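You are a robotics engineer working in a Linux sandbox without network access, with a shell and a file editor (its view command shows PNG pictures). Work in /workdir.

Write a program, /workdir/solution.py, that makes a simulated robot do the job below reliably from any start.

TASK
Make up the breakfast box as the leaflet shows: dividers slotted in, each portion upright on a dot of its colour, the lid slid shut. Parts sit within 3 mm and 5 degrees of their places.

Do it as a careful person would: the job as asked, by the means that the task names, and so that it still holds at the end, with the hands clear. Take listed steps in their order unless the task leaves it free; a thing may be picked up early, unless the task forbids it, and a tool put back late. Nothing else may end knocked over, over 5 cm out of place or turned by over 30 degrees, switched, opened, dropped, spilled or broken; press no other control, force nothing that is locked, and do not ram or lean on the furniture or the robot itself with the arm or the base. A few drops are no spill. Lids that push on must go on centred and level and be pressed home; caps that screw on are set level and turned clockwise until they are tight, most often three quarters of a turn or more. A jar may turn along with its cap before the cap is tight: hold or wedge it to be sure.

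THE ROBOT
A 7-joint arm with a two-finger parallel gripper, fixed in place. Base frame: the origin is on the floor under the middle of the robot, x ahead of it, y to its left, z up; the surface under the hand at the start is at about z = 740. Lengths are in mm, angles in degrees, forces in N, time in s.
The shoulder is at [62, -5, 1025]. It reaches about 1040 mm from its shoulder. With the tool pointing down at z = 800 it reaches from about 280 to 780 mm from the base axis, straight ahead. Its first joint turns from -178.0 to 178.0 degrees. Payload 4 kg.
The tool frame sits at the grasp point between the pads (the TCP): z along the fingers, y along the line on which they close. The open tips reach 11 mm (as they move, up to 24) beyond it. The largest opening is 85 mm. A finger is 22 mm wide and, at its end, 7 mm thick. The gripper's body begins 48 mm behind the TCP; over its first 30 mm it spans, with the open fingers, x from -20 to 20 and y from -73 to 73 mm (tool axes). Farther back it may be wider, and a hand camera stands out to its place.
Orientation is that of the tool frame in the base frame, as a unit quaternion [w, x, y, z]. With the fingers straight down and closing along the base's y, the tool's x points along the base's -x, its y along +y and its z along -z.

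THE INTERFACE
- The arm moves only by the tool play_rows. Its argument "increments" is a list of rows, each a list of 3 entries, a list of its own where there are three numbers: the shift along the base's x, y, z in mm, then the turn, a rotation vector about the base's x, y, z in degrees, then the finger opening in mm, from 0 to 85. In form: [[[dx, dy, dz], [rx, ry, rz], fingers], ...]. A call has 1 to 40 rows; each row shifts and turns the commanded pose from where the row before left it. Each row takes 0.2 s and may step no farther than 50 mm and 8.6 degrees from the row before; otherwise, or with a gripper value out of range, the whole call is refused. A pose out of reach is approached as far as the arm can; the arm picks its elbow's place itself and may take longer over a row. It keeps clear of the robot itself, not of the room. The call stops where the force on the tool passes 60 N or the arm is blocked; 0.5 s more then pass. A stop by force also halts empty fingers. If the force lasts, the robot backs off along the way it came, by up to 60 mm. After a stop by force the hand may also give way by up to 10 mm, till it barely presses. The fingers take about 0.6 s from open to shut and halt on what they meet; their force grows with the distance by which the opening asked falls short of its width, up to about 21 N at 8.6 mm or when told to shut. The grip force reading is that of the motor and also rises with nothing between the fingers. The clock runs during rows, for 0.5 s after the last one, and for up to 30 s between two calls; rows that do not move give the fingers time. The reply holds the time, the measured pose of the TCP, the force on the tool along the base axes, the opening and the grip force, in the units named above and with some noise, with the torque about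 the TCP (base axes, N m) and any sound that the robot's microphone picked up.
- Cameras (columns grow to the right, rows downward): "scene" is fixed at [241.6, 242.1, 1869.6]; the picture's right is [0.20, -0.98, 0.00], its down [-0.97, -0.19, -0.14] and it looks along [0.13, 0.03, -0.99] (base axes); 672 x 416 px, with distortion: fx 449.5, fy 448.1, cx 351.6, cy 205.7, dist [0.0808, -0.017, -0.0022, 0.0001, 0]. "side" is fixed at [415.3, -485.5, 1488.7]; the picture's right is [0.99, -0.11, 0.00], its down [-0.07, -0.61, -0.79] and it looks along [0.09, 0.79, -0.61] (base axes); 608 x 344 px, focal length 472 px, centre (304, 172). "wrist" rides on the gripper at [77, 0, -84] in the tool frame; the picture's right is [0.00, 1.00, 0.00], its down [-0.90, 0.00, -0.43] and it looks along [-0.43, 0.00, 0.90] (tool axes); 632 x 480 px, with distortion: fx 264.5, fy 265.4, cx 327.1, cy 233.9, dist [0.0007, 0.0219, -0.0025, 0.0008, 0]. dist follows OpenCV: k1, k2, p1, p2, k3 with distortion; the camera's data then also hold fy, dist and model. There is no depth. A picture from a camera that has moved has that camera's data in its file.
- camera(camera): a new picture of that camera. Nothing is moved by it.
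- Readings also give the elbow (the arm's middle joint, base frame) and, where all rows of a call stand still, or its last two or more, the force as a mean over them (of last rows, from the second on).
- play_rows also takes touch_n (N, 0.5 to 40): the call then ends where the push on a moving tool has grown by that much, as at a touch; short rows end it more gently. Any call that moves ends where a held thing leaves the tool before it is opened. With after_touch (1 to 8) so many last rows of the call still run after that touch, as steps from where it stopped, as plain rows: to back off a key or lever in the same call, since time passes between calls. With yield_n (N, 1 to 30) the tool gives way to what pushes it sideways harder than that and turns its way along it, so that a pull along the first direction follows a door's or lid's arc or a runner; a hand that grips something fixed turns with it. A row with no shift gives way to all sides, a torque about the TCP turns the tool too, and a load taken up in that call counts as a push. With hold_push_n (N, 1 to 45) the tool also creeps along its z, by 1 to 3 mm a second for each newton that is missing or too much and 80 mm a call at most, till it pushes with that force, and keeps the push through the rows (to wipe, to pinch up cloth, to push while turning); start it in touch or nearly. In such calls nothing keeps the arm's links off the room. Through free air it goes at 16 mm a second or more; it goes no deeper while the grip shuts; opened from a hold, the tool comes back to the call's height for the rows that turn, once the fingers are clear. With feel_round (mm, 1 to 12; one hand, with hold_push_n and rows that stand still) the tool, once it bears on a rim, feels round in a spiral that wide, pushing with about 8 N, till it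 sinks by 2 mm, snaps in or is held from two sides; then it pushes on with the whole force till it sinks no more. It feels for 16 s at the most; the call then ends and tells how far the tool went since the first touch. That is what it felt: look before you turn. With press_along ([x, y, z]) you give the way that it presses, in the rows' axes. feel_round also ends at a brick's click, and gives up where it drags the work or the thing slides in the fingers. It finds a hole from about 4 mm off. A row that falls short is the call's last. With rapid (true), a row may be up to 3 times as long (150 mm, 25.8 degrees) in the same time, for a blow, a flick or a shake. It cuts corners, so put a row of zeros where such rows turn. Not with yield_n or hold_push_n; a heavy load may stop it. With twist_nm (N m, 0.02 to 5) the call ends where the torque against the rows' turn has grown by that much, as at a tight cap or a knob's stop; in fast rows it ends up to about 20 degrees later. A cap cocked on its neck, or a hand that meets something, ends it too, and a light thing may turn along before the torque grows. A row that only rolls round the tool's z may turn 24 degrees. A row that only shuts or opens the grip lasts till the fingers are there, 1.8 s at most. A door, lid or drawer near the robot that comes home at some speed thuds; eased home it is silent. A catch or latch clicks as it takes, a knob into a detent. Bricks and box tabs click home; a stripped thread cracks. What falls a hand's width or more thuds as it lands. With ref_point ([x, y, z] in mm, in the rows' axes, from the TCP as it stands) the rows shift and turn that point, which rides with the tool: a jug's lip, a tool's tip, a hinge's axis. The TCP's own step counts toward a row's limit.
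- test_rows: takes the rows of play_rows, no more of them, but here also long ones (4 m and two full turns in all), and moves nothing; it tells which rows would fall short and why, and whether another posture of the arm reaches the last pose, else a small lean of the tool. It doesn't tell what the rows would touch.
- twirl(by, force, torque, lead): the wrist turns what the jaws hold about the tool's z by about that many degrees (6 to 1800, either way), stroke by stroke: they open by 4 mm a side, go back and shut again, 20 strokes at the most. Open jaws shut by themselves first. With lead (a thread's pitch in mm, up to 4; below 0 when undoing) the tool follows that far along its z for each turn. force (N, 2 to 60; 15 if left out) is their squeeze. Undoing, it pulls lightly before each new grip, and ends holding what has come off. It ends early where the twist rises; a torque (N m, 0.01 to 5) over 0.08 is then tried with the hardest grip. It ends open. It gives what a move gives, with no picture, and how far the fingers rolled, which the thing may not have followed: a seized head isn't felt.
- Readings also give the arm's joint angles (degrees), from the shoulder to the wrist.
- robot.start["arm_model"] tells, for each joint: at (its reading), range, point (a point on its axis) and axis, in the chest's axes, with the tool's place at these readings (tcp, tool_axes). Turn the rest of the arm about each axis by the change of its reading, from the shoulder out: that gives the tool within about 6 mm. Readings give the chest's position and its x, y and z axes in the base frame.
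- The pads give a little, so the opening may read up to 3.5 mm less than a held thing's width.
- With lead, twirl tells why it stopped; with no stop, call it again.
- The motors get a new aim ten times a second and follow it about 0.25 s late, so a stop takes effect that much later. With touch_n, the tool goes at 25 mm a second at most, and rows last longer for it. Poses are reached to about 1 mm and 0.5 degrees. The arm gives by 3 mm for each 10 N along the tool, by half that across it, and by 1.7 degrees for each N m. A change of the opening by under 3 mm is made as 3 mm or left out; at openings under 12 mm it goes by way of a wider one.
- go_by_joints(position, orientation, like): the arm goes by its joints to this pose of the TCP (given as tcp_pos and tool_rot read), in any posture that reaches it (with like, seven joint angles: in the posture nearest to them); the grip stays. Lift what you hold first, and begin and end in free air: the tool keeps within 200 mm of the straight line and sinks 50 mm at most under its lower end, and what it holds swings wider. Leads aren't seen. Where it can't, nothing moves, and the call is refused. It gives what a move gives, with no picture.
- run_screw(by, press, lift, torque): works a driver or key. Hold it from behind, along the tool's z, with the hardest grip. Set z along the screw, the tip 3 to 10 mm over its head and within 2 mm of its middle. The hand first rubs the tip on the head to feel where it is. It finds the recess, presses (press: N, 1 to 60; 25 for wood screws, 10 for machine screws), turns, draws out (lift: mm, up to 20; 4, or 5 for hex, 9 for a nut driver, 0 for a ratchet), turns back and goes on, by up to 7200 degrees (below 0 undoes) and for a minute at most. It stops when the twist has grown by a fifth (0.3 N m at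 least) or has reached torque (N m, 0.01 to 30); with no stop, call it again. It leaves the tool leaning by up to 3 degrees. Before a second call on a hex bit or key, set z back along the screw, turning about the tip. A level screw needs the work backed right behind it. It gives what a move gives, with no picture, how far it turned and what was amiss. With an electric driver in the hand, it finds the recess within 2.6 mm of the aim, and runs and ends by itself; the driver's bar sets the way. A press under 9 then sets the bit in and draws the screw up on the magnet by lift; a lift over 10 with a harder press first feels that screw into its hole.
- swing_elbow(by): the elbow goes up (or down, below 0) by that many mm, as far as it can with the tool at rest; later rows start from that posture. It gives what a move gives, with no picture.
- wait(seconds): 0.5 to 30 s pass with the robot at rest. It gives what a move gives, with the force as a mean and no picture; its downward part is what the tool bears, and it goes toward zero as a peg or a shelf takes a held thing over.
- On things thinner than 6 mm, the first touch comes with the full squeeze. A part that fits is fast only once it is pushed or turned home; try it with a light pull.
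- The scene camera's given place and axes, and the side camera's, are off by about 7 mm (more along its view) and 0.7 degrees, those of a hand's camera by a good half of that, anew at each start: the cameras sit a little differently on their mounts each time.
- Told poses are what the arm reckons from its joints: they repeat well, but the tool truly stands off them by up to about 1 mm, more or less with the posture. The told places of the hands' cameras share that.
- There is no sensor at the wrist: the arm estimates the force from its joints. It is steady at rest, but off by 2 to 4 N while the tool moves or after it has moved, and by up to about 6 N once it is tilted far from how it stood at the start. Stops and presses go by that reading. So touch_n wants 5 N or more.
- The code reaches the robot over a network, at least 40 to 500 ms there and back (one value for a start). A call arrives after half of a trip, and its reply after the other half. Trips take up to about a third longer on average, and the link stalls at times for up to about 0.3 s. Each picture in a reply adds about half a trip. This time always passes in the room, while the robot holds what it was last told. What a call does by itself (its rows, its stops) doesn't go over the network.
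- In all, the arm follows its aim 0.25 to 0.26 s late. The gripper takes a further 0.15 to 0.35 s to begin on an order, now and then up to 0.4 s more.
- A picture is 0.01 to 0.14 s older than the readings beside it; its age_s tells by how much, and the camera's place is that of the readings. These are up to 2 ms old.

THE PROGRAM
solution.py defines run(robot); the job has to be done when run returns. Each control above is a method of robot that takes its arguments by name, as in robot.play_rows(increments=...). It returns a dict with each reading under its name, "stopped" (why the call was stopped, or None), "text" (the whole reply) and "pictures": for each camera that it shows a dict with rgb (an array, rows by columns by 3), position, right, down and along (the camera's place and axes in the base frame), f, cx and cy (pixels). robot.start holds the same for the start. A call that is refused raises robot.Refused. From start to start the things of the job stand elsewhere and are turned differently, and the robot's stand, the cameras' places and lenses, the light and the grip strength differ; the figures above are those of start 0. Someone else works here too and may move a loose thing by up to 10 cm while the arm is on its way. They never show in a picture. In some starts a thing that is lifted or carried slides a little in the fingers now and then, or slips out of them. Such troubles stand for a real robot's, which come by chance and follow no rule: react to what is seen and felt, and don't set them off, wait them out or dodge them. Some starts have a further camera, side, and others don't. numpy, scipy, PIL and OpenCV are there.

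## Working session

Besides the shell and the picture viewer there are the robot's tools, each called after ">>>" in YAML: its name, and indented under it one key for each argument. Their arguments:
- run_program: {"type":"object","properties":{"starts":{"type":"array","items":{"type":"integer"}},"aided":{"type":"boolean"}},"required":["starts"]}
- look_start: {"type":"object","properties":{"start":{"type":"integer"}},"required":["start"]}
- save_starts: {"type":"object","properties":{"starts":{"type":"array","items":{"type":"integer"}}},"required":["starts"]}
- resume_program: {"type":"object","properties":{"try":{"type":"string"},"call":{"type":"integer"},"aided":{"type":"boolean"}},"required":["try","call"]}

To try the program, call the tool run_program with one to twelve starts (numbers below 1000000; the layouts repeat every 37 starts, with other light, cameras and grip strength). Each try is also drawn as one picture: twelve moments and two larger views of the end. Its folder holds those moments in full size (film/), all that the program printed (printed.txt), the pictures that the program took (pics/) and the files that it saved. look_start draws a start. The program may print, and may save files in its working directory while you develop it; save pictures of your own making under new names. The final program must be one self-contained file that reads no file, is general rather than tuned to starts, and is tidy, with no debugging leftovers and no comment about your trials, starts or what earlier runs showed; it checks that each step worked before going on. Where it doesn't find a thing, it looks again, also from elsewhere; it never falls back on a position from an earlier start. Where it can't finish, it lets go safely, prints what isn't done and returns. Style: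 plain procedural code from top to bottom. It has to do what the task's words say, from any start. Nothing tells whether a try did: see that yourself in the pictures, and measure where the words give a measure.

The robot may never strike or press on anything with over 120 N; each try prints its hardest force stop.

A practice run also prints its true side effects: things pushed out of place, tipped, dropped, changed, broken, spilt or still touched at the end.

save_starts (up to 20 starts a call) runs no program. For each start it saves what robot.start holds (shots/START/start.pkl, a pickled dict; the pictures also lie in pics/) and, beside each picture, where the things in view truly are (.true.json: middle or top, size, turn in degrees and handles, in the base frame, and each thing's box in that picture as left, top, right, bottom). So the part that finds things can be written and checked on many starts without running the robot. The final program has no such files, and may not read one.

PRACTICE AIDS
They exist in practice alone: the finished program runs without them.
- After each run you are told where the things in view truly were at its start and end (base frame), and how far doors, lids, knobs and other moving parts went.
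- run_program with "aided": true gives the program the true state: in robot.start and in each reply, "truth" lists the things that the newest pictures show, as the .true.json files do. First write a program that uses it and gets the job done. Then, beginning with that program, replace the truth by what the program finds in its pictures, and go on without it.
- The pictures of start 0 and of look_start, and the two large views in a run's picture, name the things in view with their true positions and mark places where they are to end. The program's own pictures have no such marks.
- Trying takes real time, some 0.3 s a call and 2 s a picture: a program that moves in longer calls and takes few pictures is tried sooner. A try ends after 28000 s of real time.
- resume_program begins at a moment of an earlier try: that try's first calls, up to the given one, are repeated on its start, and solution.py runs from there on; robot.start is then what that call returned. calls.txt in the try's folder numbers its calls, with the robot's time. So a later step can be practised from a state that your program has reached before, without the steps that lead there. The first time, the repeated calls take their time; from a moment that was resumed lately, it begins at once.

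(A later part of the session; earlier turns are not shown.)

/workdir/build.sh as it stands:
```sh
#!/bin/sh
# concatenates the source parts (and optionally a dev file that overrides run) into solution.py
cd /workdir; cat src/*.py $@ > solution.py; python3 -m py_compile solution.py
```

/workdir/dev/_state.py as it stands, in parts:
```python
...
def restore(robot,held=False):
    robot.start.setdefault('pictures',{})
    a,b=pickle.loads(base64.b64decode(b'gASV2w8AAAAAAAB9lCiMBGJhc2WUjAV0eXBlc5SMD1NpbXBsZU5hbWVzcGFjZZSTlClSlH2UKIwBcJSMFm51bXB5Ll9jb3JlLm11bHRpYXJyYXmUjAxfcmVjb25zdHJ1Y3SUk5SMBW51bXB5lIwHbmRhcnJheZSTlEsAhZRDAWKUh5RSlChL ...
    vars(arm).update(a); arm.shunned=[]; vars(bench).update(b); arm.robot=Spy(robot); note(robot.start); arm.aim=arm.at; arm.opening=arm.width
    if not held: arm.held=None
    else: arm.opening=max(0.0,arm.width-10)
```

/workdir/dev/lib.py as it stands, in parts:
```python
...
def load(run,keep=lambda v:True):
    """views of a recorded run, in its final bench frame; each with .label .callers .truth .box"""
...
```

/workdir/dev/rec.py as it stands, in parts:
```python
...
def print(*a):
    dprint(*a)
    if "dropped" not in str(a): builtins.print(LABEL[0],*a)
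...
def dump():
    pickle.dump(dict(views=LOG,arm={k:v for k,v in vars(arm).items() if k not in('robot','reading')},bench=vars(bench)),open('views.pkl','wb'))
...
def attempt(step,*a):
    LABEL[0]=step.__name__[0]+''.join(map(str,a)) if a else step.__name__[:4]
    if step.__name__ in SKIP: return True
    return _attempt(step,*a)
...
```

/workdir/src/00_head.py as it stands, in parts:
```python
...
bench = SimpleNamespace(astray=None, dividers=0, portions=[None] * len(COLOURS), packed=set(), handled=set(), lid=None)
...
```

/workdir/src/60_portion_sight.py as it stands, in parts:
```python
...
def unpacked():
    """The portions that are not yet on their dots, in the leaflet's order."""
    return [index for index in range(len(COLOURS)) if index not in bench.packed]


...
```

```bash
cd /workdir && cat src/70_portions.py src/90_run.py
```

```text
# ------------------------------------------------------ packing the portions

def in_box(at):
    return distance_to(box_block(), [*at.p[:2], RIM / 2]) < 0


def portion_grips(colour, depth=9.0, offsets=(0.0,)):
    """Ways to hold a portion, the fingertips this far past its axis and aside, as (tool's pose on it, width held)."""
    radius, height = PORTIONS[colour]
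    pad = np.array([(x, 0, tip_reach(2 * radius) - back) for x in range(-11, 12) for back in range(20)])
    grips = []
    for slant, offset in itertools.product(range(-180, 180, 5), offsets):
        R = tool_down(0.0, slant)
        along = -R[2, 2] * abs(R[2, 2]) * (36.5 - height / 2)
        grip = pose(Z * along + R @ [offset, 0, depth - tip_reach(2 * radius)], R)
        x, _, z = np.abs(place(grip, pad)).T
        if np.any((x < 2.5) & (z < height / 2 - 2)):
            grips.append((grip, 2 * radius))
    for roll in (90, -90):
        R = turn(X * roll) @ tool_down(0.0)
        grips.append((pose(R[:, 2] * (1.3 * depth - 6.7 - tip_reach(height)), R), height))
    return grips


def best_hold(colour, at, grip, opening, solids, least=0.3, skew=0.2):
    """The best tool pose for this grip on a portion, turned any way about its axis, or None."""
    holds = []
    for spin in range(0, 360, 15):
        tool = chain(nudged(at, [0, 0, 0, 0, 0, spin]), grip)
        tilt = angle_between(tool.R[:, 2], -Z)
        if tilt < 62 and abs(tool.R[2, 1]) < skew and reachable(tool):
            room = min(clearance(shifted(tool, Z * up), opening - less, solids, min(MAT, lowest(colour, at)) - 1)
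                       for up, less in ((0.0, 0), (14.0, 0), (32.0, 0), (1.0, 10)))
            merit = min(room, 6.0) + 0.08 * min(reach_margin(tool), 15.0) - 0.02 * tilt
            holds += [SimpleNamespace(tool=tool, opening=opening, room=room, merit=merit)] * (room > least)
    return max(holds, key=lambda hold: hold.merit, default=None)


def obstacles(but):
    return box_solids() + furnishings() + portion_solids(but)


def picks_of(index, at):
    """The ways to take a portion from this pose, as (grip, width, hold).

    Shallow and skewed grips are only for where room is short and moving a neighbour would not make more.
    """
    colour, solids = COLOURS[index], obstacles(index)
    height = PORTIONS[colour][1]
    tight = [(depth, offsets, 2.5, 0.45) for offsets in ((0,), (-13, -7, 7, 13)) for depth in (9.0, 2.0, -3.0)]
    alone = all(distance_to(solid, at.p) > 70 for solid in portion_solids(index))
    cramped = alone or not on_bare_ground(at) or distance_to(box_block(), at.p) < 50
    picks = []
    for depth, offsets, slack, skew in [(9.0, (0.0,), 5.0, 0.2)] + (tight if cramped else []):
        for grip, width in portion_grips(colour, depth, offsets):
            hold = best_hold(colour, at, grip, width + (5.0 if width == height else slack), solids, skew=skew)
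            picks += [(grip, width, hold)] * bool(hold)
        if any(hold.room > 0.7 for _, _, hold in picks):
            break
    return picks


def best_plan(index, picks, targets):
    """The best way to take a portion and set it down at one of these poses, or None."""
    solids, plans = obstacles(index), []
    for target, (grip, width, pick) in itertools.product(targets, picks):
        put = best_hold(COLOURS[index], target, grip, width + RELEASE, solids)
        if put:
            plans.append(SimpleNamespace(index=index, pick=pick, width=width, target=target,
                                         merit=pick.merit + 2 * put.merit))
    return max(plans, key=lambda plan: plan.merit, default=None)


def free_spots():
    """Bare places on the mat, first those on the portions' side of the box."""
    for x, y in ((310, -100), (-280, -150)):
        views = [look_at((x + more, y, 0), 330.0, 90.0, 20.0) for more in (-40, 40)]
        points = grid((x - 150, y - 170), (x + 170, y + 190), 4.0, MAT)
        bare = np.max([np.prod(plan_view(view, colour_maps(view)["mat"], points), axis=0) for view in views], axis=0)
        bare = np.pad(np.uint8(cv2.blur(bare, (3, 3)) > 0.4), 1)
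        room = 4.0 * cv2.distanceTransform(bare, cv2.DIST_L2, 5)[1:-1, 1:-1]
        for solid in obstacles(None):
            room = np.minimum(room, distance_to(solid, points + Z * 20))
        for spot in peaks(room, points, 3, 50.0, 52.0):
            yield points[spot]


def plan_aside(index, spot, picks):
    """A way to set a portion down on a bare spot: upright, or lying so that it can be stood up next, or anyhow."""
    colour = COLOURS[index]
    radius, height = PORTIONS[colour]
    plan = best_plan(index, picks, [stand(spot + Z * height / 2, Z)])
    if plan:
        return plan
    lying = [stand(spot + Z * radius, level(angle)) for angle in range(0, 360, 20)]
    slanted = [(grip, width) for grip, width in portion_grips(colour) if 0.6 < -grip.R[2, 2] < 0.72]
    handy = [at for at in lying
             if any(best_hold(colour, at, grip, width + 16, obstacles(index)) for grip, width in slanted)]
    return (best_plan(index, picks[::2], handy) or best_plan(index, picks, handy)
            or best_plan(index, picks[::2], lying) or best_plan(index, picks, [stand(spot + Z * height / 2, -Z)]))


def plan_move(index):
    """The next move for a portion: to its dot if it is due, else aside and upright, else a neighbour away; or None."""
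    here = bench.portions[index]
    picks = picks_of(index, here)
    plan = best_plan(index, picks, [dot_place(index)] * (index == unpacked()[0]))
    if plan:
        return plan
    others = [other for other in unpacked() if other > index and bench.portions[other] and not in_box(here)
              and np.linalg.norm(bench.portions[other].p - here.p) < 90]
    for mover in [index] + sorted(others, key=lambda other: np.linalg.norm(bench.portions[other].p - here.p)):
        picks = picks if mover == index else picks_of(mover, bench.portions[mover])
        for spot in free_spots() if picks else ():
            plan = plan_aside(mover, spot, picks)
            if plan:
                return plan
    return None


def tips_at(point, yaw, opening):
    """The tool with its fingertips down to this point, leaning outward no more than the arm's reach asks for."""
    turns = [turn(lean * level(outward_yaw(point) - 90)) @ tool_down(yaw) for lean in range(0, 26, 5)]
    tools = [pose(point - R[:, 2] * tip_reach(opening) + Z * (np.abs(R[2, :2]) @ [8, opening / 2 + 9]), R)
             for R in turns]
    return next((tool for tool in tools if reachable(tool)), None)


def roll_portion(index, shift):
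    """Roll a portion by this much under the shut fingertips."""
    colour, at = COLOURS[index], bench.portions[index]
    crest = at.p + Z * (at.p[2] - lowest(colour, at)) - shift / 2
    tool = tips_at(crest, outward_yaw(crest) + wrap(heading(shift) - outward_yaw(crest), 180.0), 0.0)
    debug("roll", shift)
    if not tool or not in_box(at):
        raise Trouble(f"there is no way to take the {colour} portion")
    travel(shifted(tool, Z * 40), opening=0.0)
    lower(shifted(tool, -Z * 8), 20.0, 5.0)
    pressed = shifted(arm.aim, -Z * 2.5)
    move(pressed, shifted(pressed, 1.8 * shift), step=2.0)
    move(shifted(arm.aim, Z * 12), step=2.0)
    free_hand()


def work_free(index):
    """Bring a portion that lies in a cell nearer to its middle; True once it lies from corner to corner.

    Only then can the fingers get down beside it. Their tips turn it, standing astride it.
    """
    colour, at, solids = COLOURS[index], bench.portions[index], obstacles(index)
    radius, ahead = PORTIONS[colour][0], heading(at.R[:, 2])
    middle = min(place(bench.box, DOTS), key=lambda dot: np.linalg.norm(dot - at.p))
    opening, ways = round(2 * math.sqrt(radius ** 2 - (ASTRIDE - radius) ** 2) + 2), []
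    for corner in (45, -45) if at.p[2] < radius + 3 and abs(at.R[2, 2]) < 0.2 and in_box(at) else ():
        swing = wrap(heading(bench.box.R[:, 0]) + corner - ahead, 180.0)
        goal = stand(middle + Z * radius, level(ahead + swing))
        for yaw in (ahead, ahead + 180) if picks_of(index, goal) else ():
            turned = tips_at(middle + Z * ASTRIDE, yaw + swing + 4 * np.sign(swing), opening)
            for across, along in itertools.product((middle - at.p) @ at.R[:, 1] + np.arange(-6, 7), (-5, 0, 5)):
                spot = [*at.p[:2], middle[2] + ASTRIDE] + across * at.R[:, 1] + along * level(ahead)
                fork = tips_at(spot, yaw, opening)
                if fork and turned:
                    cost = np.abs([across, along, swing]) @ [0.08, 0.03, 0.01]
                    ways.append((min(clearance(fork, opening, solids), 1.5) - cost, across, fork, turned, goal))
    if not ways:
        roll_portion(index, 8 * unit((middle - at.p) * [1, 1, 0]))
        return False
    _, across, fork, turned, goal = max(ways, key=lambda way: way[0])
    debug("fork", _, across, clearance(fork, opening, solids), angle_between(fork.R[:, 2], -Z), arm.reading["time"])
    if abs(across) > 3.8:
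        roll_portion(index, across * at.R[:, 1])
        return False
    travel(shifted(fork, Z * 45), opening=opening)
    reach_down(fork, 38.0, f"{colour} portion")
    move(pose(turned.p, fork.R), turned, step=2.0, swivel=3.0)
    debug("turned", arm.at.p - turned.p, arm.force)
    free_hand()
    bench.portions[index] = goal
    return True


def take_portion(plan):
    colour, at = COLOURS[plan.index], bench.portions[plan.index]
    grip = chain(inverse(at), plan.pick.tool)
    travel(lifted(plan.pick.tool, 70.0), opening=85.0)
    view = look()
    if in_box(at):
        inside = chain(inverse(bench.box), at)
        track_box(view)
        at = chain(bench.box, inside)
    lying = abs(at.R[2, 2]) < 0.5
    seen, share = fit_portion([view], colour, at, [2, 2, 0.2, 2 if lying else 0.2, 0.2], (8, 4, 2),
                              seen_past(obstacles(plan.index), -3.0))
    if share < 0.55 or plan.pick.room < 3 or np.linalg.norm(seen.p - at.p) > 2.5: debug("hover", share, colour_score([view], colour, seen), seen.p - at.p, "room", plan.pick.room, "tilt", angle_between(plan.pick.tool.R[:, 2], -Z))
    if share < 0.4 or np.linalg.norm(seen.p - at.p) > 5:
        raise Trouble(f"the {colour} portion is no longer where it was")
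    tool = chain(seen, grip)
    if in_box(at) and clearance(tool, plan.pick.opening, obstacles(plan.index)) < 0.3:
        tool = chain(at, grip)
    set_fingers(plan.pick.opening + np.clip(plan.pick.room - 1, 0.0, 12.0))
    reach_down(tool, 38.0, f"{colour} portion")
    bench.handled.add(colour)
    grasp(f"{colour} portion", can(inverse(grip), *PORTIONS[colour]), plan.width, plan.width - 10)
    move(shifted(tool, Z * 25), step=6.0)


def measure_held_portion(colour, view):
    """Fit the held portion. It may have slid down between the pads, or sit askew in them."""
    def fitted(start, spread, reaches, doubt):
        def slid(x):
            return pose(start.p + x[:3], turn([x[3], x[4], 0]) @ start.R)

        def outline(x, eye):
            return joined([part(colour, chain(view.tool, slid(x)), eye) for part in parts])

        x, share = fit_outline(sights_of([view], outline), spread, reaches)
        return share - doubt, slid(x)

    parts = [portion_outline, label_outline] if colour in JARS else [portion_outline]
    fits = [fitted(arm.held.pose, [0.8, 0.5, 0.3, 0.1, 0.2], (6, 4, 3, 2), 0.0)]
    fits += [fitted(shifted(arm.held.pose, -drop * tool.R[2]), [0.8, 0.5, 0.3, 0.1, 0.5], (4, 3, 2), 0.12)
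             for tool in (view.tool, arm.held.origin) for drop in (3.0, 6.0, 9.0)]
    axis = arm.held.pose.R[:, 2]
    if max(share for share, _ in fits) < 0.55 and abs(unit(arm.mount.p - arm.held.pose.p) @ axis) < 0.9:
        skews = [turn(15.0 * level(angle)) for angle in range(0, 360, 45)]
        askew = [fitted(chain(pose(Z * 12 - R @ Z * 12, R), arm.held.pose), [3, 1.5, 3, 4, 6], (8, 5, 3, 2), 0.2)
                 for R in skews]
        fits += [(share, held) for share, held in askew if angle_between(held.R[:, 2], axis) > 8]
    share, held = max(fits, key=lambda fit: fit[0])
    debug_held(view, chain(view.tool, held), share)
    if share < 0.25:
        raise Trouble(f"the {colour} portion is not seen in the hand")
    arm.held.pose = held


def put_portion(plan):
    colour, packing = COLOURS[plan.index], in_box(plan.target)
    measure_held_portion(colour, look())
    put = best_hold(colour, plan.target, inverse(arm.held.pose), plan.width + RELEASE, obstacles(plan.index), -2.0)
    if not put:
        raise Trouble(f"the {colour} portion lies badly in the hand")
    spun = chain(inverse(plan.target), chain(put.tool, arm.held.pose))
    travel(shifted(put.tool, Z * 75))
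    view = look()
    measure_held_portion(colour, view)
    if packing:
        track_box(view)
    target = chain(dot_place(plan.index) if packing else plan.target, spun)
    tool = tool_for(target)
    travel(shifted(tool, Z * 75))
    if not lower(shifted(tool, Z * 4), 38.0, 8.0):
        settle()
        debug_set = arm.at.p - tool.p
        move(shifted(tool, (arm.aim.p - arm.at.p) * [1, 1, 0] - Z), step=2.5, touch_n=8.0)
    if (arm.at.p - tool.p)[2] > 12:
        raise Trouble(f"the {colour} portion met something on its way down")
    settle()
    if np.linalg.norm((arm.at.p - tool.p)[:2]) > 0.7 or abs((arm.at.p - tool.p)[2]) > 1.5: debug("set", arm.at.p - tool.p, arm.force)
    release(plan.width + RELEASE - arm.held.width)
    bench.portions[plan.index] = target


def fit_on_dot(views, index):
    """A packed portion's pose, upright somewhere in its cell, or None if it does not stand there top up."""
    colour, dot = COLOURS[index], dot_place(index)
    usable = seen_past([solid for solid in box_solids() if distance_to(solid, dot.p) > 0])
    fits = []
    for shift in [0 * X] + [8 * level(angle) for angle in range(0, 360, 45)]:
        at, share = fit_portion(views, colour, shifted(dot, shift), [3, 3, 0.01, 0.01, 0.01], (6, 4, 2, 2), usable)
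        fits.append((share + 0.5 * colour_shares(views, at)[colour] - 0.01 * np.linalg.norm(at.p - dot.p), share, at))
    _, share, at = max(fits, key=lambda fit: fit[0])
    contrast = max(lettering(views, colour, at, 1, usable), default=0.0)
    if share < 0.6 or np.linalg.norm(at.p - dot.p) > 1.5 or contrast < 1.7: debug("check", share, colour_shares(views, at)[colour], local(dot, at.p), contrast)
    return at if share > 0.45 and contrast > 1 else None


def miss_from_dot(index, view):
    """Measure in this view how far a portion in the box stands from its dot; in doubt, from all round."""
    track_box(view)
    views, dot = [view], dot_place(index)
    for again in (True, False):
        at = fit_on_dot(views, index)
        miss = np.linalg.norm(at.p - dot.p) if at else np.inf
        if miss < 2.3 or not again:
            bench.portions[index] = at or dot
            return miss
        views += views_round(dot.p, 200.0, 40.0)


def next_portion(index):
    """The portion to move next, measured: this one, unless a later one has fallen into the box."""
    if not bench.portions[index]:
        survey()
        for other in unpacked()[1:]:
            if not bench.portions[other] and COLOURS[other] in bench.handled:
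                find_stray(other)
    index = max([index] + [other for other in unpacked() if bench.portions[other] and in_box(bench.portions[other])])
    at = bench.portions[index]
    find_top(index, inspect(index) if at and on_bare_ground(at) else find_stray(index))
    debug_truth(index)
    return index


def pack(index):
    """Move portions until this one stands on its dot."""
    miss = np.inf
    try:
        for _ in range(8):
            mover = index if miss < 6 else next_portion(index)
            plan, miss = plan_move(mover), np.inf
            if not plan and work_free(mover):
                plan = plan_move(mover)
            if not plan:
                continue
            take_portion(plan)
            put_portion(plan)
            if in_box(plan.target):
                free_hand()
                miss = miss_from_dot(index, look())
                at = bench.portions[index]
                if miss < 2.3 or (miss < 3 and not best_plan(index, picks_of(index, at), [dot_place(index)])):
                    bench.packed.add(index)
                    return
        raise Trouble(f"the {COLOURS[index]} portion is not yet on its dot")
    except Trouble:
        bench.portions[index] = None
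        raise


def check_portions():
    """See that the portions still stand on their dots, and pack anew any that does not."""
    for column in range(5):
        view = look_at(place(bench.box, [DOTS[column, 0], 0, 44]), 180.0, 90.0, 20.0)
        for index in bench.packed & {column, column + 5}:
            miss = miss_from_dot(index, view)
            if miss > 1.8: debug("final", index, miss)
            if miss > 2.8:
                bench.packed.remove(index)
    for index in unpacked():
        pack(index)


# ----------------------------------------------------------------- the job

def attempt(step, *arguments):
    """Do a step; after trouble, free the hand and begin it anew. Returns whether it was done."""
    arm.shunned = []
    for _ in range(12):
        try:
            step(*arguments)
            return True
        except (Trouble, arm.robot.Refused) as trouble:
            print(f"Trouble: {trouble}")
        for _ in range(2):
            try:
                free_hand()
                break
            except (Trouble, arm.robot.Refused) as trouble:
                print(f"Trouble: {trouble}")
    return False


def run(robot):
    start_arm(robot)
    steps = [("finding the box", find_box), ("measuring the box", calibrate), ("finding the parts", find_parts),
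             ("the long divider", slot_divider, 0)]
    steps += [(f"short divider {index}", slot_divider, index) for index in range(1, 5)]
    steps += [(f"the {colour} portion", pack, index) for index, colour in enumerate(COLOURS)]
    steps += [("checking the portions", check_portions), ("the lid", shut_lid)]
    for number, (_, *step) in enumerate(steps):
        if not attempt(*step):
            print("Not done: " + ", ".join(name for name, *_ in steps[number:]))
            return
    print("The breakfast box is made up.")
```

```bash
cd /workdir && ./build.sh dev/rec.py && wc -l solution.py && cat show.sh
```

```text
2698 solution.py
#!/bin/bash
# show.sh RUN [extra grep -v pattern]
grep -v "^s[0-4] \(hover\|check\)\|top \[\|far \|near \|Trouble dropped${2:+\\|$2}" runs/$1/debug.txt | cut -c1-140 | sed 's/play_rows stopped in row//; s/the force on the tool changed by as much/touch/; s/  */ /g'
```

>>> run_program:
  starts: [1059,1062,1063,1064]

```text
start 1059: the program ran to its end; ended at 1457 s after 809 calls; force stops 0; side effects: none; picture: runs/068_start1059/film.png
truly, at the start (base frame, mm): long divider middle [406.0, 420.0, 770.0], turned -45.0 degrees; short divider middle [175.0, 688.0, 770.0], turned 45.0 degrees; short divider middle [204.0, 658.0, 770.0], turned 45.0 degrees; short divider middle [234.0, 629.0, 770.0], turned 45.0 degrees; short divider middle [264.0, 599.0, 770.0], turned 45.0 degrees; strawberry jam jar middle [585.0, 159.0, 772.0], turned -71.0 degrees; marmalade jar middle [745.0, 230.0, 772.0], turned 45.0 degrees; plum jam jar middle [513.0, 182.0, 772.0], turned -5.0 degrees; nut spread jar middle [726.0, 69.0, 763.0], turned -159.0 degrees; biscuit roll middle [793.0, 107.0, 758.0], turned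 -138.0 degrees; green tea tin middle [701.0, 16.0, 759.0], turned -128.0 degrees; ground coffee tin middle [667.0, 333.0, 771.0], turned 47.0 degrees; creamer tub middle [610.0, 84.0, 769.0], turned -83.0 degrees; creamer tub middle [640.0, 262.0, 769.0], turned 144.0 degrees; sugar drum middle [668.0, 192.0, 769.0], turned -109.0 degrees; sliding lid middle [313.0, 369.0, 760.0], turned 138.0 degrees
truly, at the end (base frame, mm): long divider middle [474.0, 490.0, 772.0], turned -45.0 degrees; short divider middle [543.0, 422.0, 772.0], turned 45.0 degrees; short divider middle [497.0, 467.0, 772.0], turned 45.0 degrees; short divider middle [452.0, 513.0, 772.0], turned 45.0 degrees; short divider middle [407.0, 558.0, 772.0], turned 45.0 degrees; strawberry jam jar middle [407.0, 603.0, 778.0], turned -116.0 degrees; marmalade jar middle [451.0, 558.0, 778.0], turned 149.0 degrees; plum jam jar middle [498.0, 512.0, 778.0], turned -140.0 degrees; nut spread jar middle [543.0, 467.0, 778.0], turned 97.0 degrees; biscuit roll middle [587.0, 422.0, 778.0], turned -146.0 degrees; green tea tin middle [362.0, 558.0, 777.0], turned 4.0 degrees; ground coffee tin middle [406.0, 513.0, 777.0], turned -178.0 degrees; creamer tub middle [497.0, 422.0, 775.0], turned 57.0 degrees; creamer tub middle [452.0, 468.0, 775.0], turned -171.0 degrees; sugar drum middle [542.0, 376.0, 775.0], turned -65.0 degrees; sliding lid middle [477.0, 486.0, 818.0], turned 135.0 degrees
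p7 Trouble: the white portion is no longer where it was
shut The breakfast box is made up.

start 1062: the program ran to its end; ended at 1619 s after 821 calls; force stops 0; side effects: none; picture: runs/068_start1062/film.png
truly, at the start (base frame, mm): long divider middle [371.0, 385.0, 770.0], turned -45.0 degrees; short divider middle [139.0, 653.0, 770.0], turned 45.0 degrees; short divider middle [169.0, 623.0, 770.0], turned 45.0 degrees; short divider middle [199.0, 593.0, 770.0], turned 45.0 degrees; short divider middle [228.0, 564.0, 770.0], turned 45.0 degrees; strawberry jam jar middle [523.0, 202.0, 772.0], turned 90.0 degrees; marmalade jar middle [759.0, 224.0, 772.0], turned 143.0 degrees; plum jam jar middle [853.0, 146.0, 763.0], turned -146.0 degrees; nut spread jar middle [464.0, 146.0, 772.0], turned -45.0 degrees; biscuit roll middle [645.0, 307.0, 772.0], turned -155.0 degrees; green tea tin middle [743.0, 70.0, 762.0], turned -22.0 degrees; ground coffee tin middle [697.0, 6.0, 758.0], turned -136.0 degrees; creamer tub middle [501.0, 52.0, 769.0], turned 113.0 degrees; creamer tub middle [577.0, 34.0, 769.0], turned 11.0 degrees; sugar drum middle [650.0, 206.0, 769.0], turned -167.0 degrees; sliding lid middle [304.0, 318.0, 760.0], turned -45.0 degrees
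truly, at the end (base frame, mm): long divider middle [439.0, 455.0, 772.0], turned -45.0 degrees; short divider middle [507.0, 386.0, 772.0], turned 45.0 degrees; short divider middle [462.0, 432.0, 772.0], turned 45.0 degrees; short divider middle [417.0, 478.0, 772.0], turned 45.0 degrees; short divider middle [372.0, 523.0, 772.0], turned 45.0 degrees; strawberry jam jar middle [372.0, 568.0, 778.0], turned -138.0 degrees; plum jam jar middle [461.0, 477.0, 778.0], turned -176.0 degrees; nut spread jar middle [507.0, 431.0, 778.0], turned 90.0 degrees; biscuit roll middle [552.0, 387.0, 778.0], turned -20.0 degrees; green tea tin middle [328.0, 524.0, 777.0], turned -144.0 degrees; ground coffee tin middle [372.0, 477.0, 777.0], turned -6.0 degrees; creamer tub middle [416.0, 432.0, 775.0], turned -22.0 degrees; creamer tub middle [462.0, 387.0, 775.0], turned 146.0 degrees; sugar drum middle [506.0, 342.0, 775.0], turned -137.0 degrees; sliding lid middle [442.0, 451.0, 818.0], turned -45.0 degrees; breakfast box middle [439.0, 455.0, 783.0], turned -45.0 degrees
p0 Trouble: the red portion was missed
p6 Trouble: the black portion slipped out of the fingers
p9 Trouble: the pink portion slipped out of the fingers
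shut The breakfast box is made up.

start 1063: the program ran to its end; ended at 1241 s after 703 calls; force stops 0; side effects: none; picture: runs/068_start1063/film.png
truly, at the start (base frame, mm): long divider middle [335.0, 420.0, 770.0], turned -45.0 degrees; short divider middle [104.0, 688.0, 770.0], turned 45.0 degrees; short divider middle [134.0, 658.0, 770.0], turned 45.0 degrees; short divider middle [163.0, 629.0, 770.0], turned 45.0 degrees; short divider middle [193.0, 599.0, 770.0], turned 45.0 degrees; strawberry jam jar middle [655.0, 40.0, 759.0], turned -138.0 degrees; marmalade jar middle [709.0, 88.0, 763.0], turned -110.0 degrees; plum jam jar middle [514.0, 78.0, 772.0], turned 40.0 degrees; nut spread jar middle [429.0, 181.0, 772.0], turned -45.0 degrees; biscuit roll middle [645.0, 346.0, 772.0], turned 150.0 degrees; green tea tin middle [490.0, 142.0, 771.0], turned -71.0 degrees; ground coffee tin middle [667.0, 176.0, 771.0], turned 25.0 degrees; creamer tub middle [569.0, 109.0, 769.0], turned 21.0 degrees; creamer tub middle [649.0, 240.0, 769.0], turned 125.0 degrees; sugar drum middle [501.0, 252.0, 769.0], turned 45.0 degrees; sliding lid middle [269.0, 354.0, 760.0], turned -45.0 degrees
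truly, at the end (base frame, mm): long divider middle [404.0, 490.0, 772.0], turned -45.0 degrees; short divider middle [472.0, 423.0, 772.0], turned 45.0 degrees; short divider middle [427.0, 468.0, 772.0], turned 45.0 degrees; short divider middle [381.0, 513.0, 772.0], turned 45.0 degrees; short divider middle [336.0, 559.0, 772.0], turned 45.0 degrees; strawberry jam jar middle [337.0, 604.0, 778.0], turned 71.0 degrees; marmalade jar middle [382.0, 558.0, 778.0], turned -65.0 degrees; plum jam jar middle [427.0, 513.0, 778.0], turned 85.0 degrees; nut spread jar middle [472.0, 468.0, 778.0], turned 0.0 degrees; biscuit roll middle [517.0, 422.0, 778.0], turned -165.0 degrees; green tea tin middle [292.0, 559.0, 777.0], turned 64.0 degrees; ground coffee tin middle [336.0, 514.0, 777.0], turned -110.0 degrees; creamer tub middle [382.0, 468.0, 775.0], turned -114.0 degrees; creamer tub middle [427.0, 424.0, 775.0], turned -100.0 degrees; sugar drum middle [472.0, 378.0, 775.0], turned 180.0 degrees; sliding lid middle [407.0, 488.0, 818.0], turned -45.0 degrees
shut The breakfast box is made up.

start 1064: the program ran to its end; ended at 1355 s after 824 calls; force stops 0; side effects: none; picture: runs/068_start1064/film.png
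truly, at the start (base frame, mm): long divider middle [300.0, 455.0, 770.0], turned -45.0 degrees; short divider middle [69.0, 723.0, 770.0], turned 45.0 degrees; short divider middle [98.0, 694.0, 770.0], turned 45.0 degrees; short divider middle [128.0, 664.0, 770.0], turned 45.0 degrees; short divider middle [158.0, 634.0, 770.0], turned 45.0 degrees; strawberry jam jar middle [516.0, 69.0, 772.0], turned -63.0 degrees; marmalade jar middle [573.0, 252.0, 772.0], turned -59.0 degrees; plum jam jar middle [457.0, 140.0, 772.0], turned -11.0 degrees; nut spread jar middle [412.0, 206.0, 772.0], turned 30.0 degrees; biscuit roll middle [583.0, 45.0, 763.0], turned 25.0 degrees; green tea tin middle [679.0, 141.0, 759.0], turned 46.0 degrees; ground coffee tin middle [671.0, 329.0, 771.0], turned -21.0 degrees; creamer tub middle [584.0, 407.0, 769.0], turned -137.0 degrees; creamer tub middle [640.0, 265.0, 769.0], turned -47.0 degrees; sugar drum middle [514.0, 275.0, 769.0], turned 121.0 degrees; sliding lid middle [233.0, 389.0, 760.0], turned -45.0 degrees
truly, at the end (base frame, mm): long divider middle [370.0, 526.0, 772.0], turned 135.0 degrees; short divider middle [437.0, 458.0, 772.0], turned 45.0 degrees; short divider middle [393.0, 503.0, 772.0], turned 45.0 degrees; short divider middle [347.0, 549.0, 772.0], turned 45.0 degrees; short divider middle [302.0, 594.0, 772.0], turned 45.0 degrees; strawberry jam jar middle [302.0, 639.0, 778.0], turned 72.0 degrees; marmalade jar middle [348.0, 593.0, 778.0], turned 76.0 degrees; plum jam jar middle [392.0, 548.0, 778.0], turned 79.0 degrees; nut spread jar middle [438.0, 502.0, 778.0], turned 125.0 degrees; biscuit roll middle [482.0, 457.0, 778.0], turned 130.0 degrees; green tea tin middle [256.0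, 594.0, 777.0], turned -57.0 degrees; creamer tub middle [347.0, 503.0, 775.0], turned -2.0 degrees; sugar drum middle [437.0, 413.0, 775.0], turned -103.0 degrees; sliding lid middle [373.0, 523.0, 818.0], turned -45.0 degrees; breakfast box middle [370.0, 525.0, 783.0], turned -45.0 degrees; divider stand middle [300.0, 455.0, 756.0], turned -45.0 degrees
s0 Trouble: the divider slipped out of the fingers
p3 Trouble: the brown portion was missed
shut The breakfast box is made up.
```

```bash
cd /workdir && for s in 1059 1062 1064; do echo == $s; ./show.sh 068_start$s | head -70; done
```

```text
== 1059
cali leaflet [-16. 136. -15.] 6.0 27.11
find handle 1.45 0.81
find lid 0.94 [ -30.4 -200.6 -3.5] [-0. 0. 2.8]
s1 end [17.2 0. 22.6]
s2 end [17.4 0. 22.6]
s3 end [16.4 0. 22.6]
s4 end [16.8 0. 22.6]
p4 lettered [2.3 2.2 2.3]
p5 set [ 0.4 0.7 -0.5] [0.2 0.9 2.1]
 STOP p5 954.8 10: touch [ 234. -116. 37.]
p5 set [ 1.2 0.2 10.4] [ 0.8 -1.1 4.6]
p5 lettered [8.8 8.3 8.6]
p7 inspect 7 0.0 None
Trouble: the white portion is no longer where it was
p8 lettered [3.4 3.5 3.2]
chec check 0.6 0.74 [-1.5 0.1 -0. ] 8.57
shut handle 1.45 0.75
shut lid 0.91 [ -30.4 -200.7 -3.6] [-0. 0. 2.8]
shut grip [-1. 0. 0.1] 7.5
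shut grip [-1. 0. 0.1] 7.5
shut hover 0.9 [-0.2 0.1 0.3]
shut box 0.83 [-0.3 0.5 0.6] -1.41
shut in 0.78 [0.6 3. 0.1]
shut gap 0.71 [133.4 -0.6 65.9]
shut gap 0.65 [ 3.8 -0.5 66.1]
The breakfast box is made up.
box at [-0.6 -1.3 1.4] -0.1 cpu 205
== 1062
cali leaflet [ 0. 160. -15.] 10.0 30.84
find handle 1.43 0.77
find lid 0.92 [ -0.3 -192.8 -4.1] [-0. -0. 0.]
s1 end [17.4 0. 22.6]
s2 end [17.8 0. 22.6]
s3 end [17. 0. 22.6]
s4 end [17.4 0. 22.6]
Trouble: the red portion was missed
p0 lettered [4.7 3.2 2.7]
p1 held orange 0.58 [-0.2 -0. 3. ] [-0. 0.1 0. ] true-seen None
p2 set [-0.8 -0.2 -0.4] [1.8 0.8 3.7]
p2 check 0.56 0.82 [-1.5 -1.4 0. ] 3.95
p6 held black 0.49 [-1.6 0.1 2.7] [ 0. -0.1 -0. ] true-seen None
p6 lettered [9.7 5.6 3.4]
 STOP p6 1035.0 6: the held thing left the tool; the commande [236. -86. 125.]
Trouble: the black portion slipped out of the fingers
p6 stray [304.5 -97.9 16.8] 0.84 0.0
p6 lettered [10.7 6.4 6.1]
p8 lettered [5.2 4.1 3.9]
 STOP p9 1364.7 5: the held thing left the tool; the commande [241. -30. 124.]
Trouble: the pink portion slipped out of the fingers
p9 lettered [4.3 4.8 4.9]
p9 set [-1.1 0. -0.5] [ 0.3 -0.3 -0.3]
chec check 0.57 0.8 [ 0.5 0.9 -0. ] 6.24
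shut handle 1.41 0.85
shut lid 0.94 [ -0.3 -192.9 -4.2] [-0. -0. -0.]
shut grip [-1. 0. 0.] 8.0
shut grip [-1. 0. 0.] 8.0
shut hover 0.87 [-0.3 -0.2 0.3]
shut box 0.84 [-0.7 -0.4 0.5] -0.04
shut in 0.66 [-0.3 1.6 0. ]
shut gap 0.83 [132.6 -0.4 66. ]
shut gap 0.83 [ 3.5 -0.5 66.2]
The breakfast box is made up.
box at [-0.6 -0.8 0.9] -0.2 cpu 249
== 1064
cali leaflet [ 96. 176. -15.] -1.0 35.99
find handle 1.46 0.86
find lid 0.95 [ -0.4 -193. -3.7] [ 0. -0. 0.]
 STOP s0 116.3 8: the held thing left the tool; the commande [-0. -1. 93.]
Trouble: the divider slipped out of the fingers
s0 fit [ -0.5 -11.5 17.4] 0.86 rise 72.74 [2.6 0.7]
s0 rack 0.81 [-0.3 -0.3 -0. ]
s0 rack 0.92 [-7. 0.1 -0. ]
 STOP s0 183.4 14: touch [ -1. -66. 101.]
s0 lag 185.0 [ -0.1 -0.2 -11.9] [ 0.3 0. -0. ] [ 3.5 -6.2 19.4]
s0 levelled [-0.8 0.3 0.1] [ 3.5 -6.2 19.4]
s1 end [17.4 0. 22.6]
s2 end [17. 0. 22.6]
s3 end [16.8 0. 22.6]
s4 end [16.3 0. 25. ]
p1 set [ 0.6 0.6 -0.7] [ 1. -0.4 -1.5]
p2 held purple 0.7 [-0.3 -0. 2.7] [-0. 0.2 -0. ] true-seen None
Trouble: the brown portion was missed
p3 lettered [4.4 3.2 3.2]
p5 held green 0.54 [-1.1 -0.2 2.7] [-0. -0.2 -0. ] true-seen None
p5 set [ 0. 1. -0.6] [-0.1 -0.6 -1.8]
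p5 held green 0.59 [-1.7 0. 2. ] [ 0. 0. -0.] true-seen None
p5 held green 0.41 [-5.5 0.1 4.6] [ 1. -11.1 0.9] true-seen None
p5 set [-1. -0. 1.4] [0.7 0.1 3.9]
p5 lettered [9.1 4.8 6.2]
p5 held green 0.48 [-1.9 0.1 5.9] [-0. -0.1 -0. ] true-seen None
p5 check 0.73 0.77 [ 2.1 1.8 -0. ] 8.97
p5 check 0.75 0.88 [ 1.7 1.7 -0. ] 9.36
p5 hover 0.73 0.48 [ 0.2 -0.1 -0. ] room 0.49 tilt 0.0
p8 lettered [3.7 3.9 3.8]
chec check 0.42 0.97 [-0.1 -0.6 -0. ] 8.56
chec check 0.57 0.93 [-0.4 0.1 -0. ] 9.65
shut handle 1.47 0.88
shut lid 0.94 [ -0.5 -192.9 -3.9] [-0. 0. 0.]
shut grip [-1. 0. 0.] 8.0
shut grip [-1. 0. 0.] 8.0
shut hover 0.88 [-0.2 -0. 0.1]
shut box 0.87 [-0.6 -0.3 0.1] -0.12
shut in 0.66 [ 0.8 2.1 -2.1]
shut gap 0.73 [133.9 -0.5 66. ]
shut gap 0.81 [ 3.5 0.1 66.3]
The breakfast box is made up.
box at [-0. -0.3 1.1] -0.1 cpu 241
```

View /workdir/runs/068_start1064/film.png

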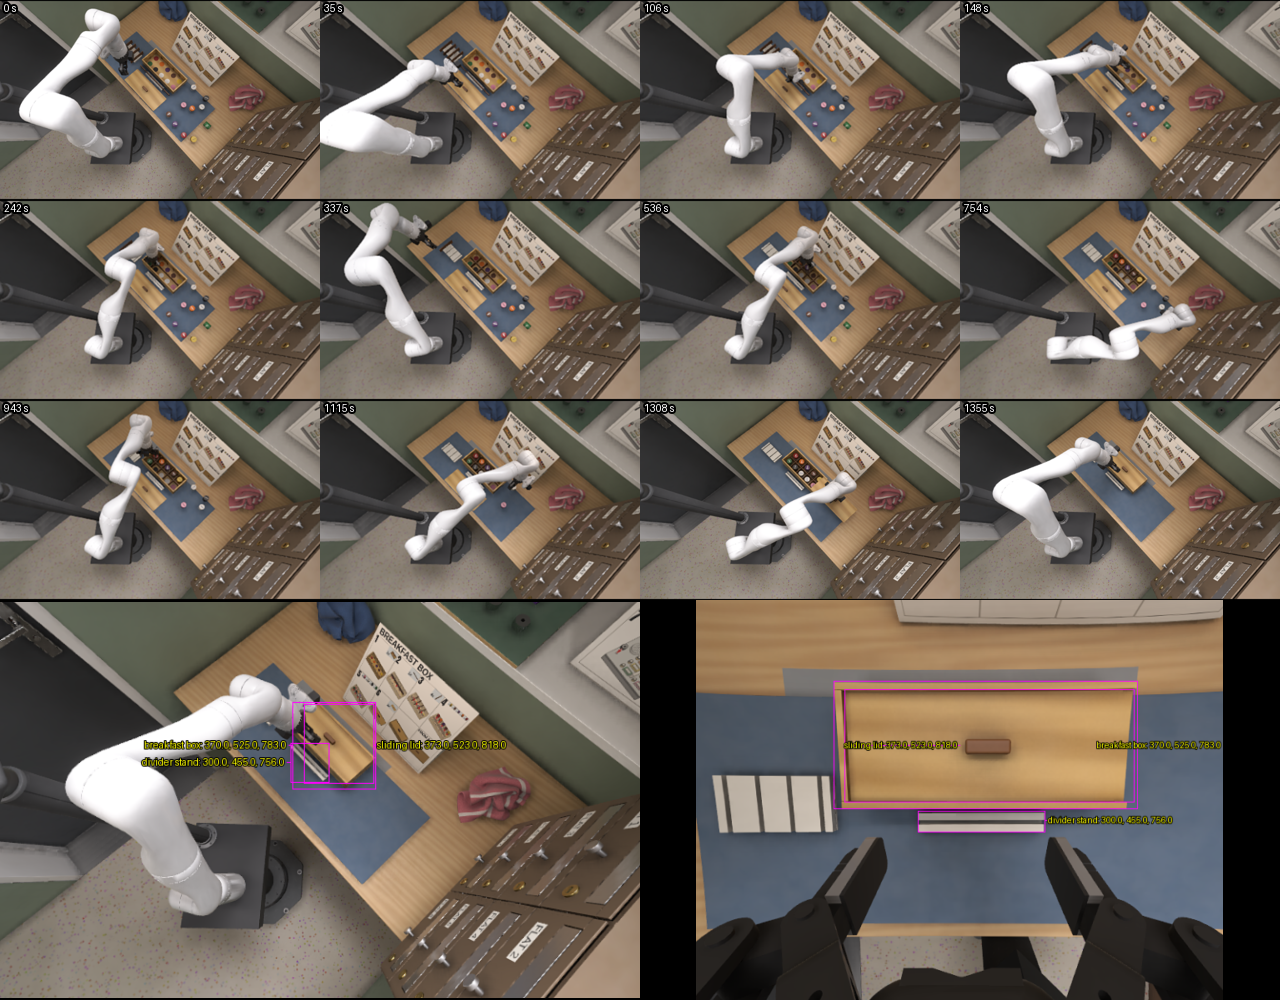

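```bash
cd /workdir && ./show.sh 067_start1059 | head -40; cat dev/mkresume.py dev/r1027.py
```

```text
cali leaflet [-12. 136. -15.] 6.0 27.29
find handle 1.45 0.74
find lid 0.93 [ -29.9 -200.6 -3.6] [-0. -0. 2.8]
s1 end [17.2 0. 22.6]
s2 end [17.2 0. 22.6]
s3 end [17.6 0. 22.6]
s4 end [17. 0. 22.6]
p3 check 0.66 0.76 [ 1.5 -0.7 -0. ] 3.08
p4 hover 0.23 -0.54 [ 2.8 -1.1 0. ] room 7.83 tilt 20.0
Trouble: the yellow portion is no longer where it was
p4 roll [-8. 0.6 -0. ]
Trouble: there is no way to take the yellow portion
p4 roll [-8. 0.6 -0. ]
Trouble: there is no way to take the yellow portion
p4 roll [-8. 0.6 -0. ]
Trouble: there is no way to take the yellow portion
p4 roll [-8. 0.6 -0. ]
Trouble: there is no way to take the yellow portion
p4 roll [-8. 0.6 -0. ]
Trouble: there is no way to take the yellow portion
p4 roll [-8. 0.6 -0. ]
Trouble: there is no way to take the yellow portion
p4 roll [-8. 0.6 -0. ]
Trouble: there is no way to take the yellow portion
p4 roll [-8. 0.6 -0. ]
Trouble: there is no way to take the yellow portion
p4 roll [-8. 0.6 -0. ]
Trouble: there is no way to take the yellow portion
p4 roll [-8. 0.6 -0. ]
Trouble: there is no way to take the yellow portion
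p4 roll [-8. 0.6 -0. ]
Trouble: there is no way to take the yellow portion
Not done: the yellow portion, the green portion, the black portion, the white portion, the white portion, the pink portion, checking the por
box at [-1. 0.2 0.3] -0.0 cpu 266
"""python3 dev/mkresume.py RUN TIME: writes dev/_state.py with the program's state at that robot time"""
import sys,pickle,glob,base64
run,t=sys.argv[1],float(sys.argv[2])
d=pickle.load(open(glob.glob(f'/workdir/runs/{run}*')[0]+'/views.pkl','rb'))
v=[v for v in d['views'] if v['time']<=t][-1]
a={k:d['arm'][k] for k in ('base','shoulder','camera_error','gain','mount')}; a['mounts']=[a['mount']]*30; a['held']=v['held']
b=dict(d['bench'],astray=None,racked=[],box=v['box'],portions=v['portions'],packed=v['packed'],dividers=v['dividers'],lid=v['lid'])
open('/workdir/dev/_state.py','w').write(f'''
import base64
def restore(robot,held=False):
    robot.start.setdefault('pictures',{{}})
    a,b=pickle.loads(base64.b64decode({base64.b64encode(pickle.dumps((a,b)))!r}))
    vars(arm).update(a); arm.shunned=[]; vars(bench).update(b); arm.robot=Spy(robot); note(robot.start); arm.aim=arm.at; arm.opening=arm.width
    if not held: arm.held=None
    else: arm.opening=max(0.0,arm.width-10)
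''')
print(v['label'],v['callers'],v['time'],v['held'] and v['held'].name)

def run(robot):
    restore(robot)
    bench.leaflet=leaflet_on(pose((100,172,TABLE),turn(Z*-1)),10.0)
    bench.portions[6]=None
    try:
        for index in unpacked():
            if not attempt(pack,index): return print('failed',index)
        attempt(check_portions); attempt(shut_lid)
    finally: dump()
```

```bash
cd /workdir && python3 - <<'E'
import pickle
d=pickle.load(open('runs/067_start1059/views.pkl','rb'))
for v in d['views']:
    if v['label'].startswith('p4'): print(round(v['time'],1),v['label'],v['callers'])
    if v['label'].startswith('p4') and v['time']>900: break
E
head -5 runs/067_start1059/calls.txt
```

```text
617.7 p4 ['look', 'look_at', 'views_round', 'inspect', 'next_portion']
620.9 p4 ['look', 'look_at', 'views_round', 'inspect', 'next_portion']
624.3 p4 ['look', 'look_at', 'views_round', 'inspect', 'next_portion']
634.1 p4 ['look', 'look_at', 'find_top', 'next_portion', 'pack']
640.7 p4 ['look', 'look_at', 'free_spots', 'plan_move', 'pack']
645.0 p4 ['look', 'look_at', 'free_spots', 'plan_move', 'pack']
651.9 p4 ['look', 'take_portion', 'pack', 'attempt', 'attempt']
660.3 p4 ['look', 'look_at', 'survey', 'next_portion', 'pack']
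663.9 p4 ['look', 'look_at', 'survey', 'next_portion', 'pack']
667.8 p4 ['look', 'look_at', 'survey', 'next_portion', 'pack']
672.2 p4 ['look', 'look_at', 'survey', 'next_portion', 'pack']
690.0 p4 ['look', 'look_at', 'views_round', 'inspect', 'next_portion']
693.5 p4 ['look', 'look_at', 'views_round', 'inspect', 'next_portion']
699.8 p4 ['look', 'look_at', 'views_round', 'inspect', 'next_portion']
706.6 p4 ['look', 'look_at', 'find_top', 'next_portion', 'pack']
717.6 p4 ['look', 'look_at', 'survey', 'next_portion', 'pack']
721.3 p4 ['look', 'look_at', 'survey', 'next_portion', 'pack']
725.3 p4 ['look', 'look_at', 'survey', 'next_portion', 'pack']
729.6 p4 ['look', 'look_at', 'survey', 'next_portion', 'pack']
745.9 p4 ['look', 'look_at', 'views_round', 'inspect', 'next_portion']
749.4 p4 ['look', 'look_at', 'views_round', 'inspect', 'next_portion']
755.4 p4 ['look', 'look_at', 'views_round', 'inspect', 'next_portion']
761.6 p4 ['look', 'look_at', 'find_top', 'next_portion', 'pack']
771.6 p4 ['look', 'look_at', 'survey', 'next_portion', 'pack']
775.2 p4 ['look', 'look_at', 'survey', 'next_portion', 'pack']
779.1 p4 ['look', 'look_at', 'survey', 'next_portion', 'pack']
783.4 p4 ['look', 'look_at', 'survey', 'next_portion', 'pack']
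799.7 p4 ['look', 'look_at', 'views_round', 'inspect', 'next_portion']
803.3 p4 ['look', 'look_at', 'views_round', 'inspect', 'next_portion']
809.1 p4 ['look', 'look_at', 'views_round', 'inspect', 'next_portion']
815.0 p4 ['look', 'look_at', 'find_top', 'next_portion', 'pack']
823.7 p4 ['look', 'look_at', 'survey', 'next_portion', 'pack']
827.4 p4 ['look', 'look_at', 'survey', 'next_portion', 'pack']
830.8 p4 ['look', 'look_at', 'survey', 'next_portion', 'pack']
836.0 p4 ['look', 'look_at', 'survey', 'next_portion', 'pack']
852.8 p4 ['look', 'look_at', 'views_round', 'inspect', 'next_portion']
856.4 p4 ['look', 'look_at', 'views_round', 'inspect', 'next_portion']
862.6 p4 ['look', 'look_at', 'views_round', 'inspect', 'next_portion']
868.6 p4 ['look', 'look_at', 'find_top', 'next_portion', 'pack']
877.1 p4 ['look', 'look_at', 'survey', 'next_portion', 'pack']
880.7 p4 ['look', 'look_at', 'survey', 'next_portion', 'pack']
883.8 p4 ['look', 'look_at', 'survey', 'next_portion', 'pack']
889.0 p4 ['look', 'look_at', 'survey', 'next_portion', 'pack']
904.8 p4 ['look', 'look_at', 'views_round', 'inspect', 'next_portion']
1 5.6 s play_rows
2 6.9 s wait
3 7.1 s camera
4 11.2 s play_rows
5 12.7 s swing_elbow
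```

```bash
cd /workdir && awk '$2>648 && $2<662' runs/067_start1059/calls.txt; python3 dev/mkresume.py 067_start1059 661
cat > dev/r1059.py <<'E'

def run(robot):
    restore(robot)
    bench.portions[4]=None
    try:
        for index in unpacked():
            if not attempt(pack,index): return print('failed',index)
        attempt(check_portions); attempt(shut_lid)
    finally: dump()
E
./build.sh dev/rec.py dev/_state.py dev/r1059.py
```

```text
355 650.7 s play_rows
356 651.9 s wait
357 652.1 s camera
358 654.2 s play_rows
359 655.4 s play_rows
360 659.1 s play_rows
361 660.3 s wait
362 660.6 s camera
p4 ['look', 'look_at', 'survey', 'next_portion', 'pack'] 660.3 None
```

>>> resume_program:
  try: "067_start1059"
  call: 361

```text
start 1059: the program ran to its end; ended at 1309 s after 335 calls; force stops 0; side effects: none; picture: runs/069_start1059/film.png
truly, at the start (base frame, mm): long divider middle [406.0, 420.0, 770.0], turned -45.0 degrees; short divider middle [175.0, 688.0, 770.0], turned 45.0 degrees; short divider middle [204.0, 658.0, 770.0], turned 45.0 degrees; short divider middle [234.0, 629.0, 770.0], turned 45.0 degrees; short divider middle [264.0, 599.0, 770.0], turned 45.0 degrees; strawberry jam jar middle [585.0, 159.0, 772.0], turned -71.0 degrees; marmalade jar middle [745.0, 230.0, 772.0], turned 45.0 degrees; plum jam jar middle [513.0, 182.0, 772.0], turned -5.0 degrees; nut spread jar middle [726.0, 69.0, 763.0], turned -159.0 degrees; biscuit roll middle [793.0, 107.0, 758.0], turned -138.0 degrees; green tea tin middle [701.0, 16.0, 759.0], turned -128.0 degrees; ground coffee tin middle [667.0, 333.0, 771.0], turned 47.0 degrees; creamer tub middle [610.0, 84.0, 769.0], turned -83.0 degrees; creamer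 tub middle [640.0, 262.0, 769.0], turned 144.0 degrees; sugar drum middle [668.0, 192.0, 769.0], turned -109.0 degrees; sliding lid middle [313.0, 369.0, 760.0], turned 138.0 degrees
truly, at the end (base frame, mm): long divider middle [475.0, 490.0, 772.0], turned -45.0 degrees; short divider middle [543.0, 422.0, 772.0], turned 45.0 degrees; short divider middle [498.0, 468.0, 772.0], turned 45.0 degrees; short divider middle [453.0, 513.0, 772.0], turned 45.0 degrees; short divider middle [407.0, 558.0, 772.0], turned 45.0 degrees; strawberry jam jar middle [408.0, 603.0, 778.0], turned -101.0 degrees; marmalade jar middle [452.0, 558.0, 778.0], turned 149.0 degrees; plum jam jar middle [498.0, 512.0, 778.0], turned -140.0 degrees; nut spread jar middle [544.0, 466.0, 778.0], turned 96.0 degrees; biscuit roll middle [846.0, 23.0, 759.0], turned 11.0 degrees; green tea tin middle [701.0, 16.0, 759.0], turned -128.0 degrees; ground coffee tin middle [667.0, 333.0, 771.0], turned 47.0 degrees; creamer tub middle [610.0, 84.0, 769.0], turned -83.0 degrees; creamer tub middle [640.0, 262.0, 769.0], turned 144.0 degrees; sugar drum middle [668.0, 192.0, 769.0], turned -109.0 degrees; sliding lid middle [313.0, 369.0, 760.0], turned 138.0 degrees
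p4 Trouble: there is no way to take the yellow portion
p4 Trouble: there is no way to take the yellow portion
p4 Trouble: there is no way to take the yellow portion
p4 Trouble: there is no way to take the yellow portion
p4 Trouble: there is no way to take the yellow portion
p4 Trouble: there is no way to take the yellow portion
p4 Trouble: there is no way to take the yellow portion
p4 Trouble: there is no way to take the yellow portion
p4 Trouble: there is no way to take the yellow portion
p4 Trouble: there is no way to take the yellow portion
p4 Trouble: there is no way to take the yellow portion
p4 Trouble: there is no way to take the yellow portion
p4 failed 4
```

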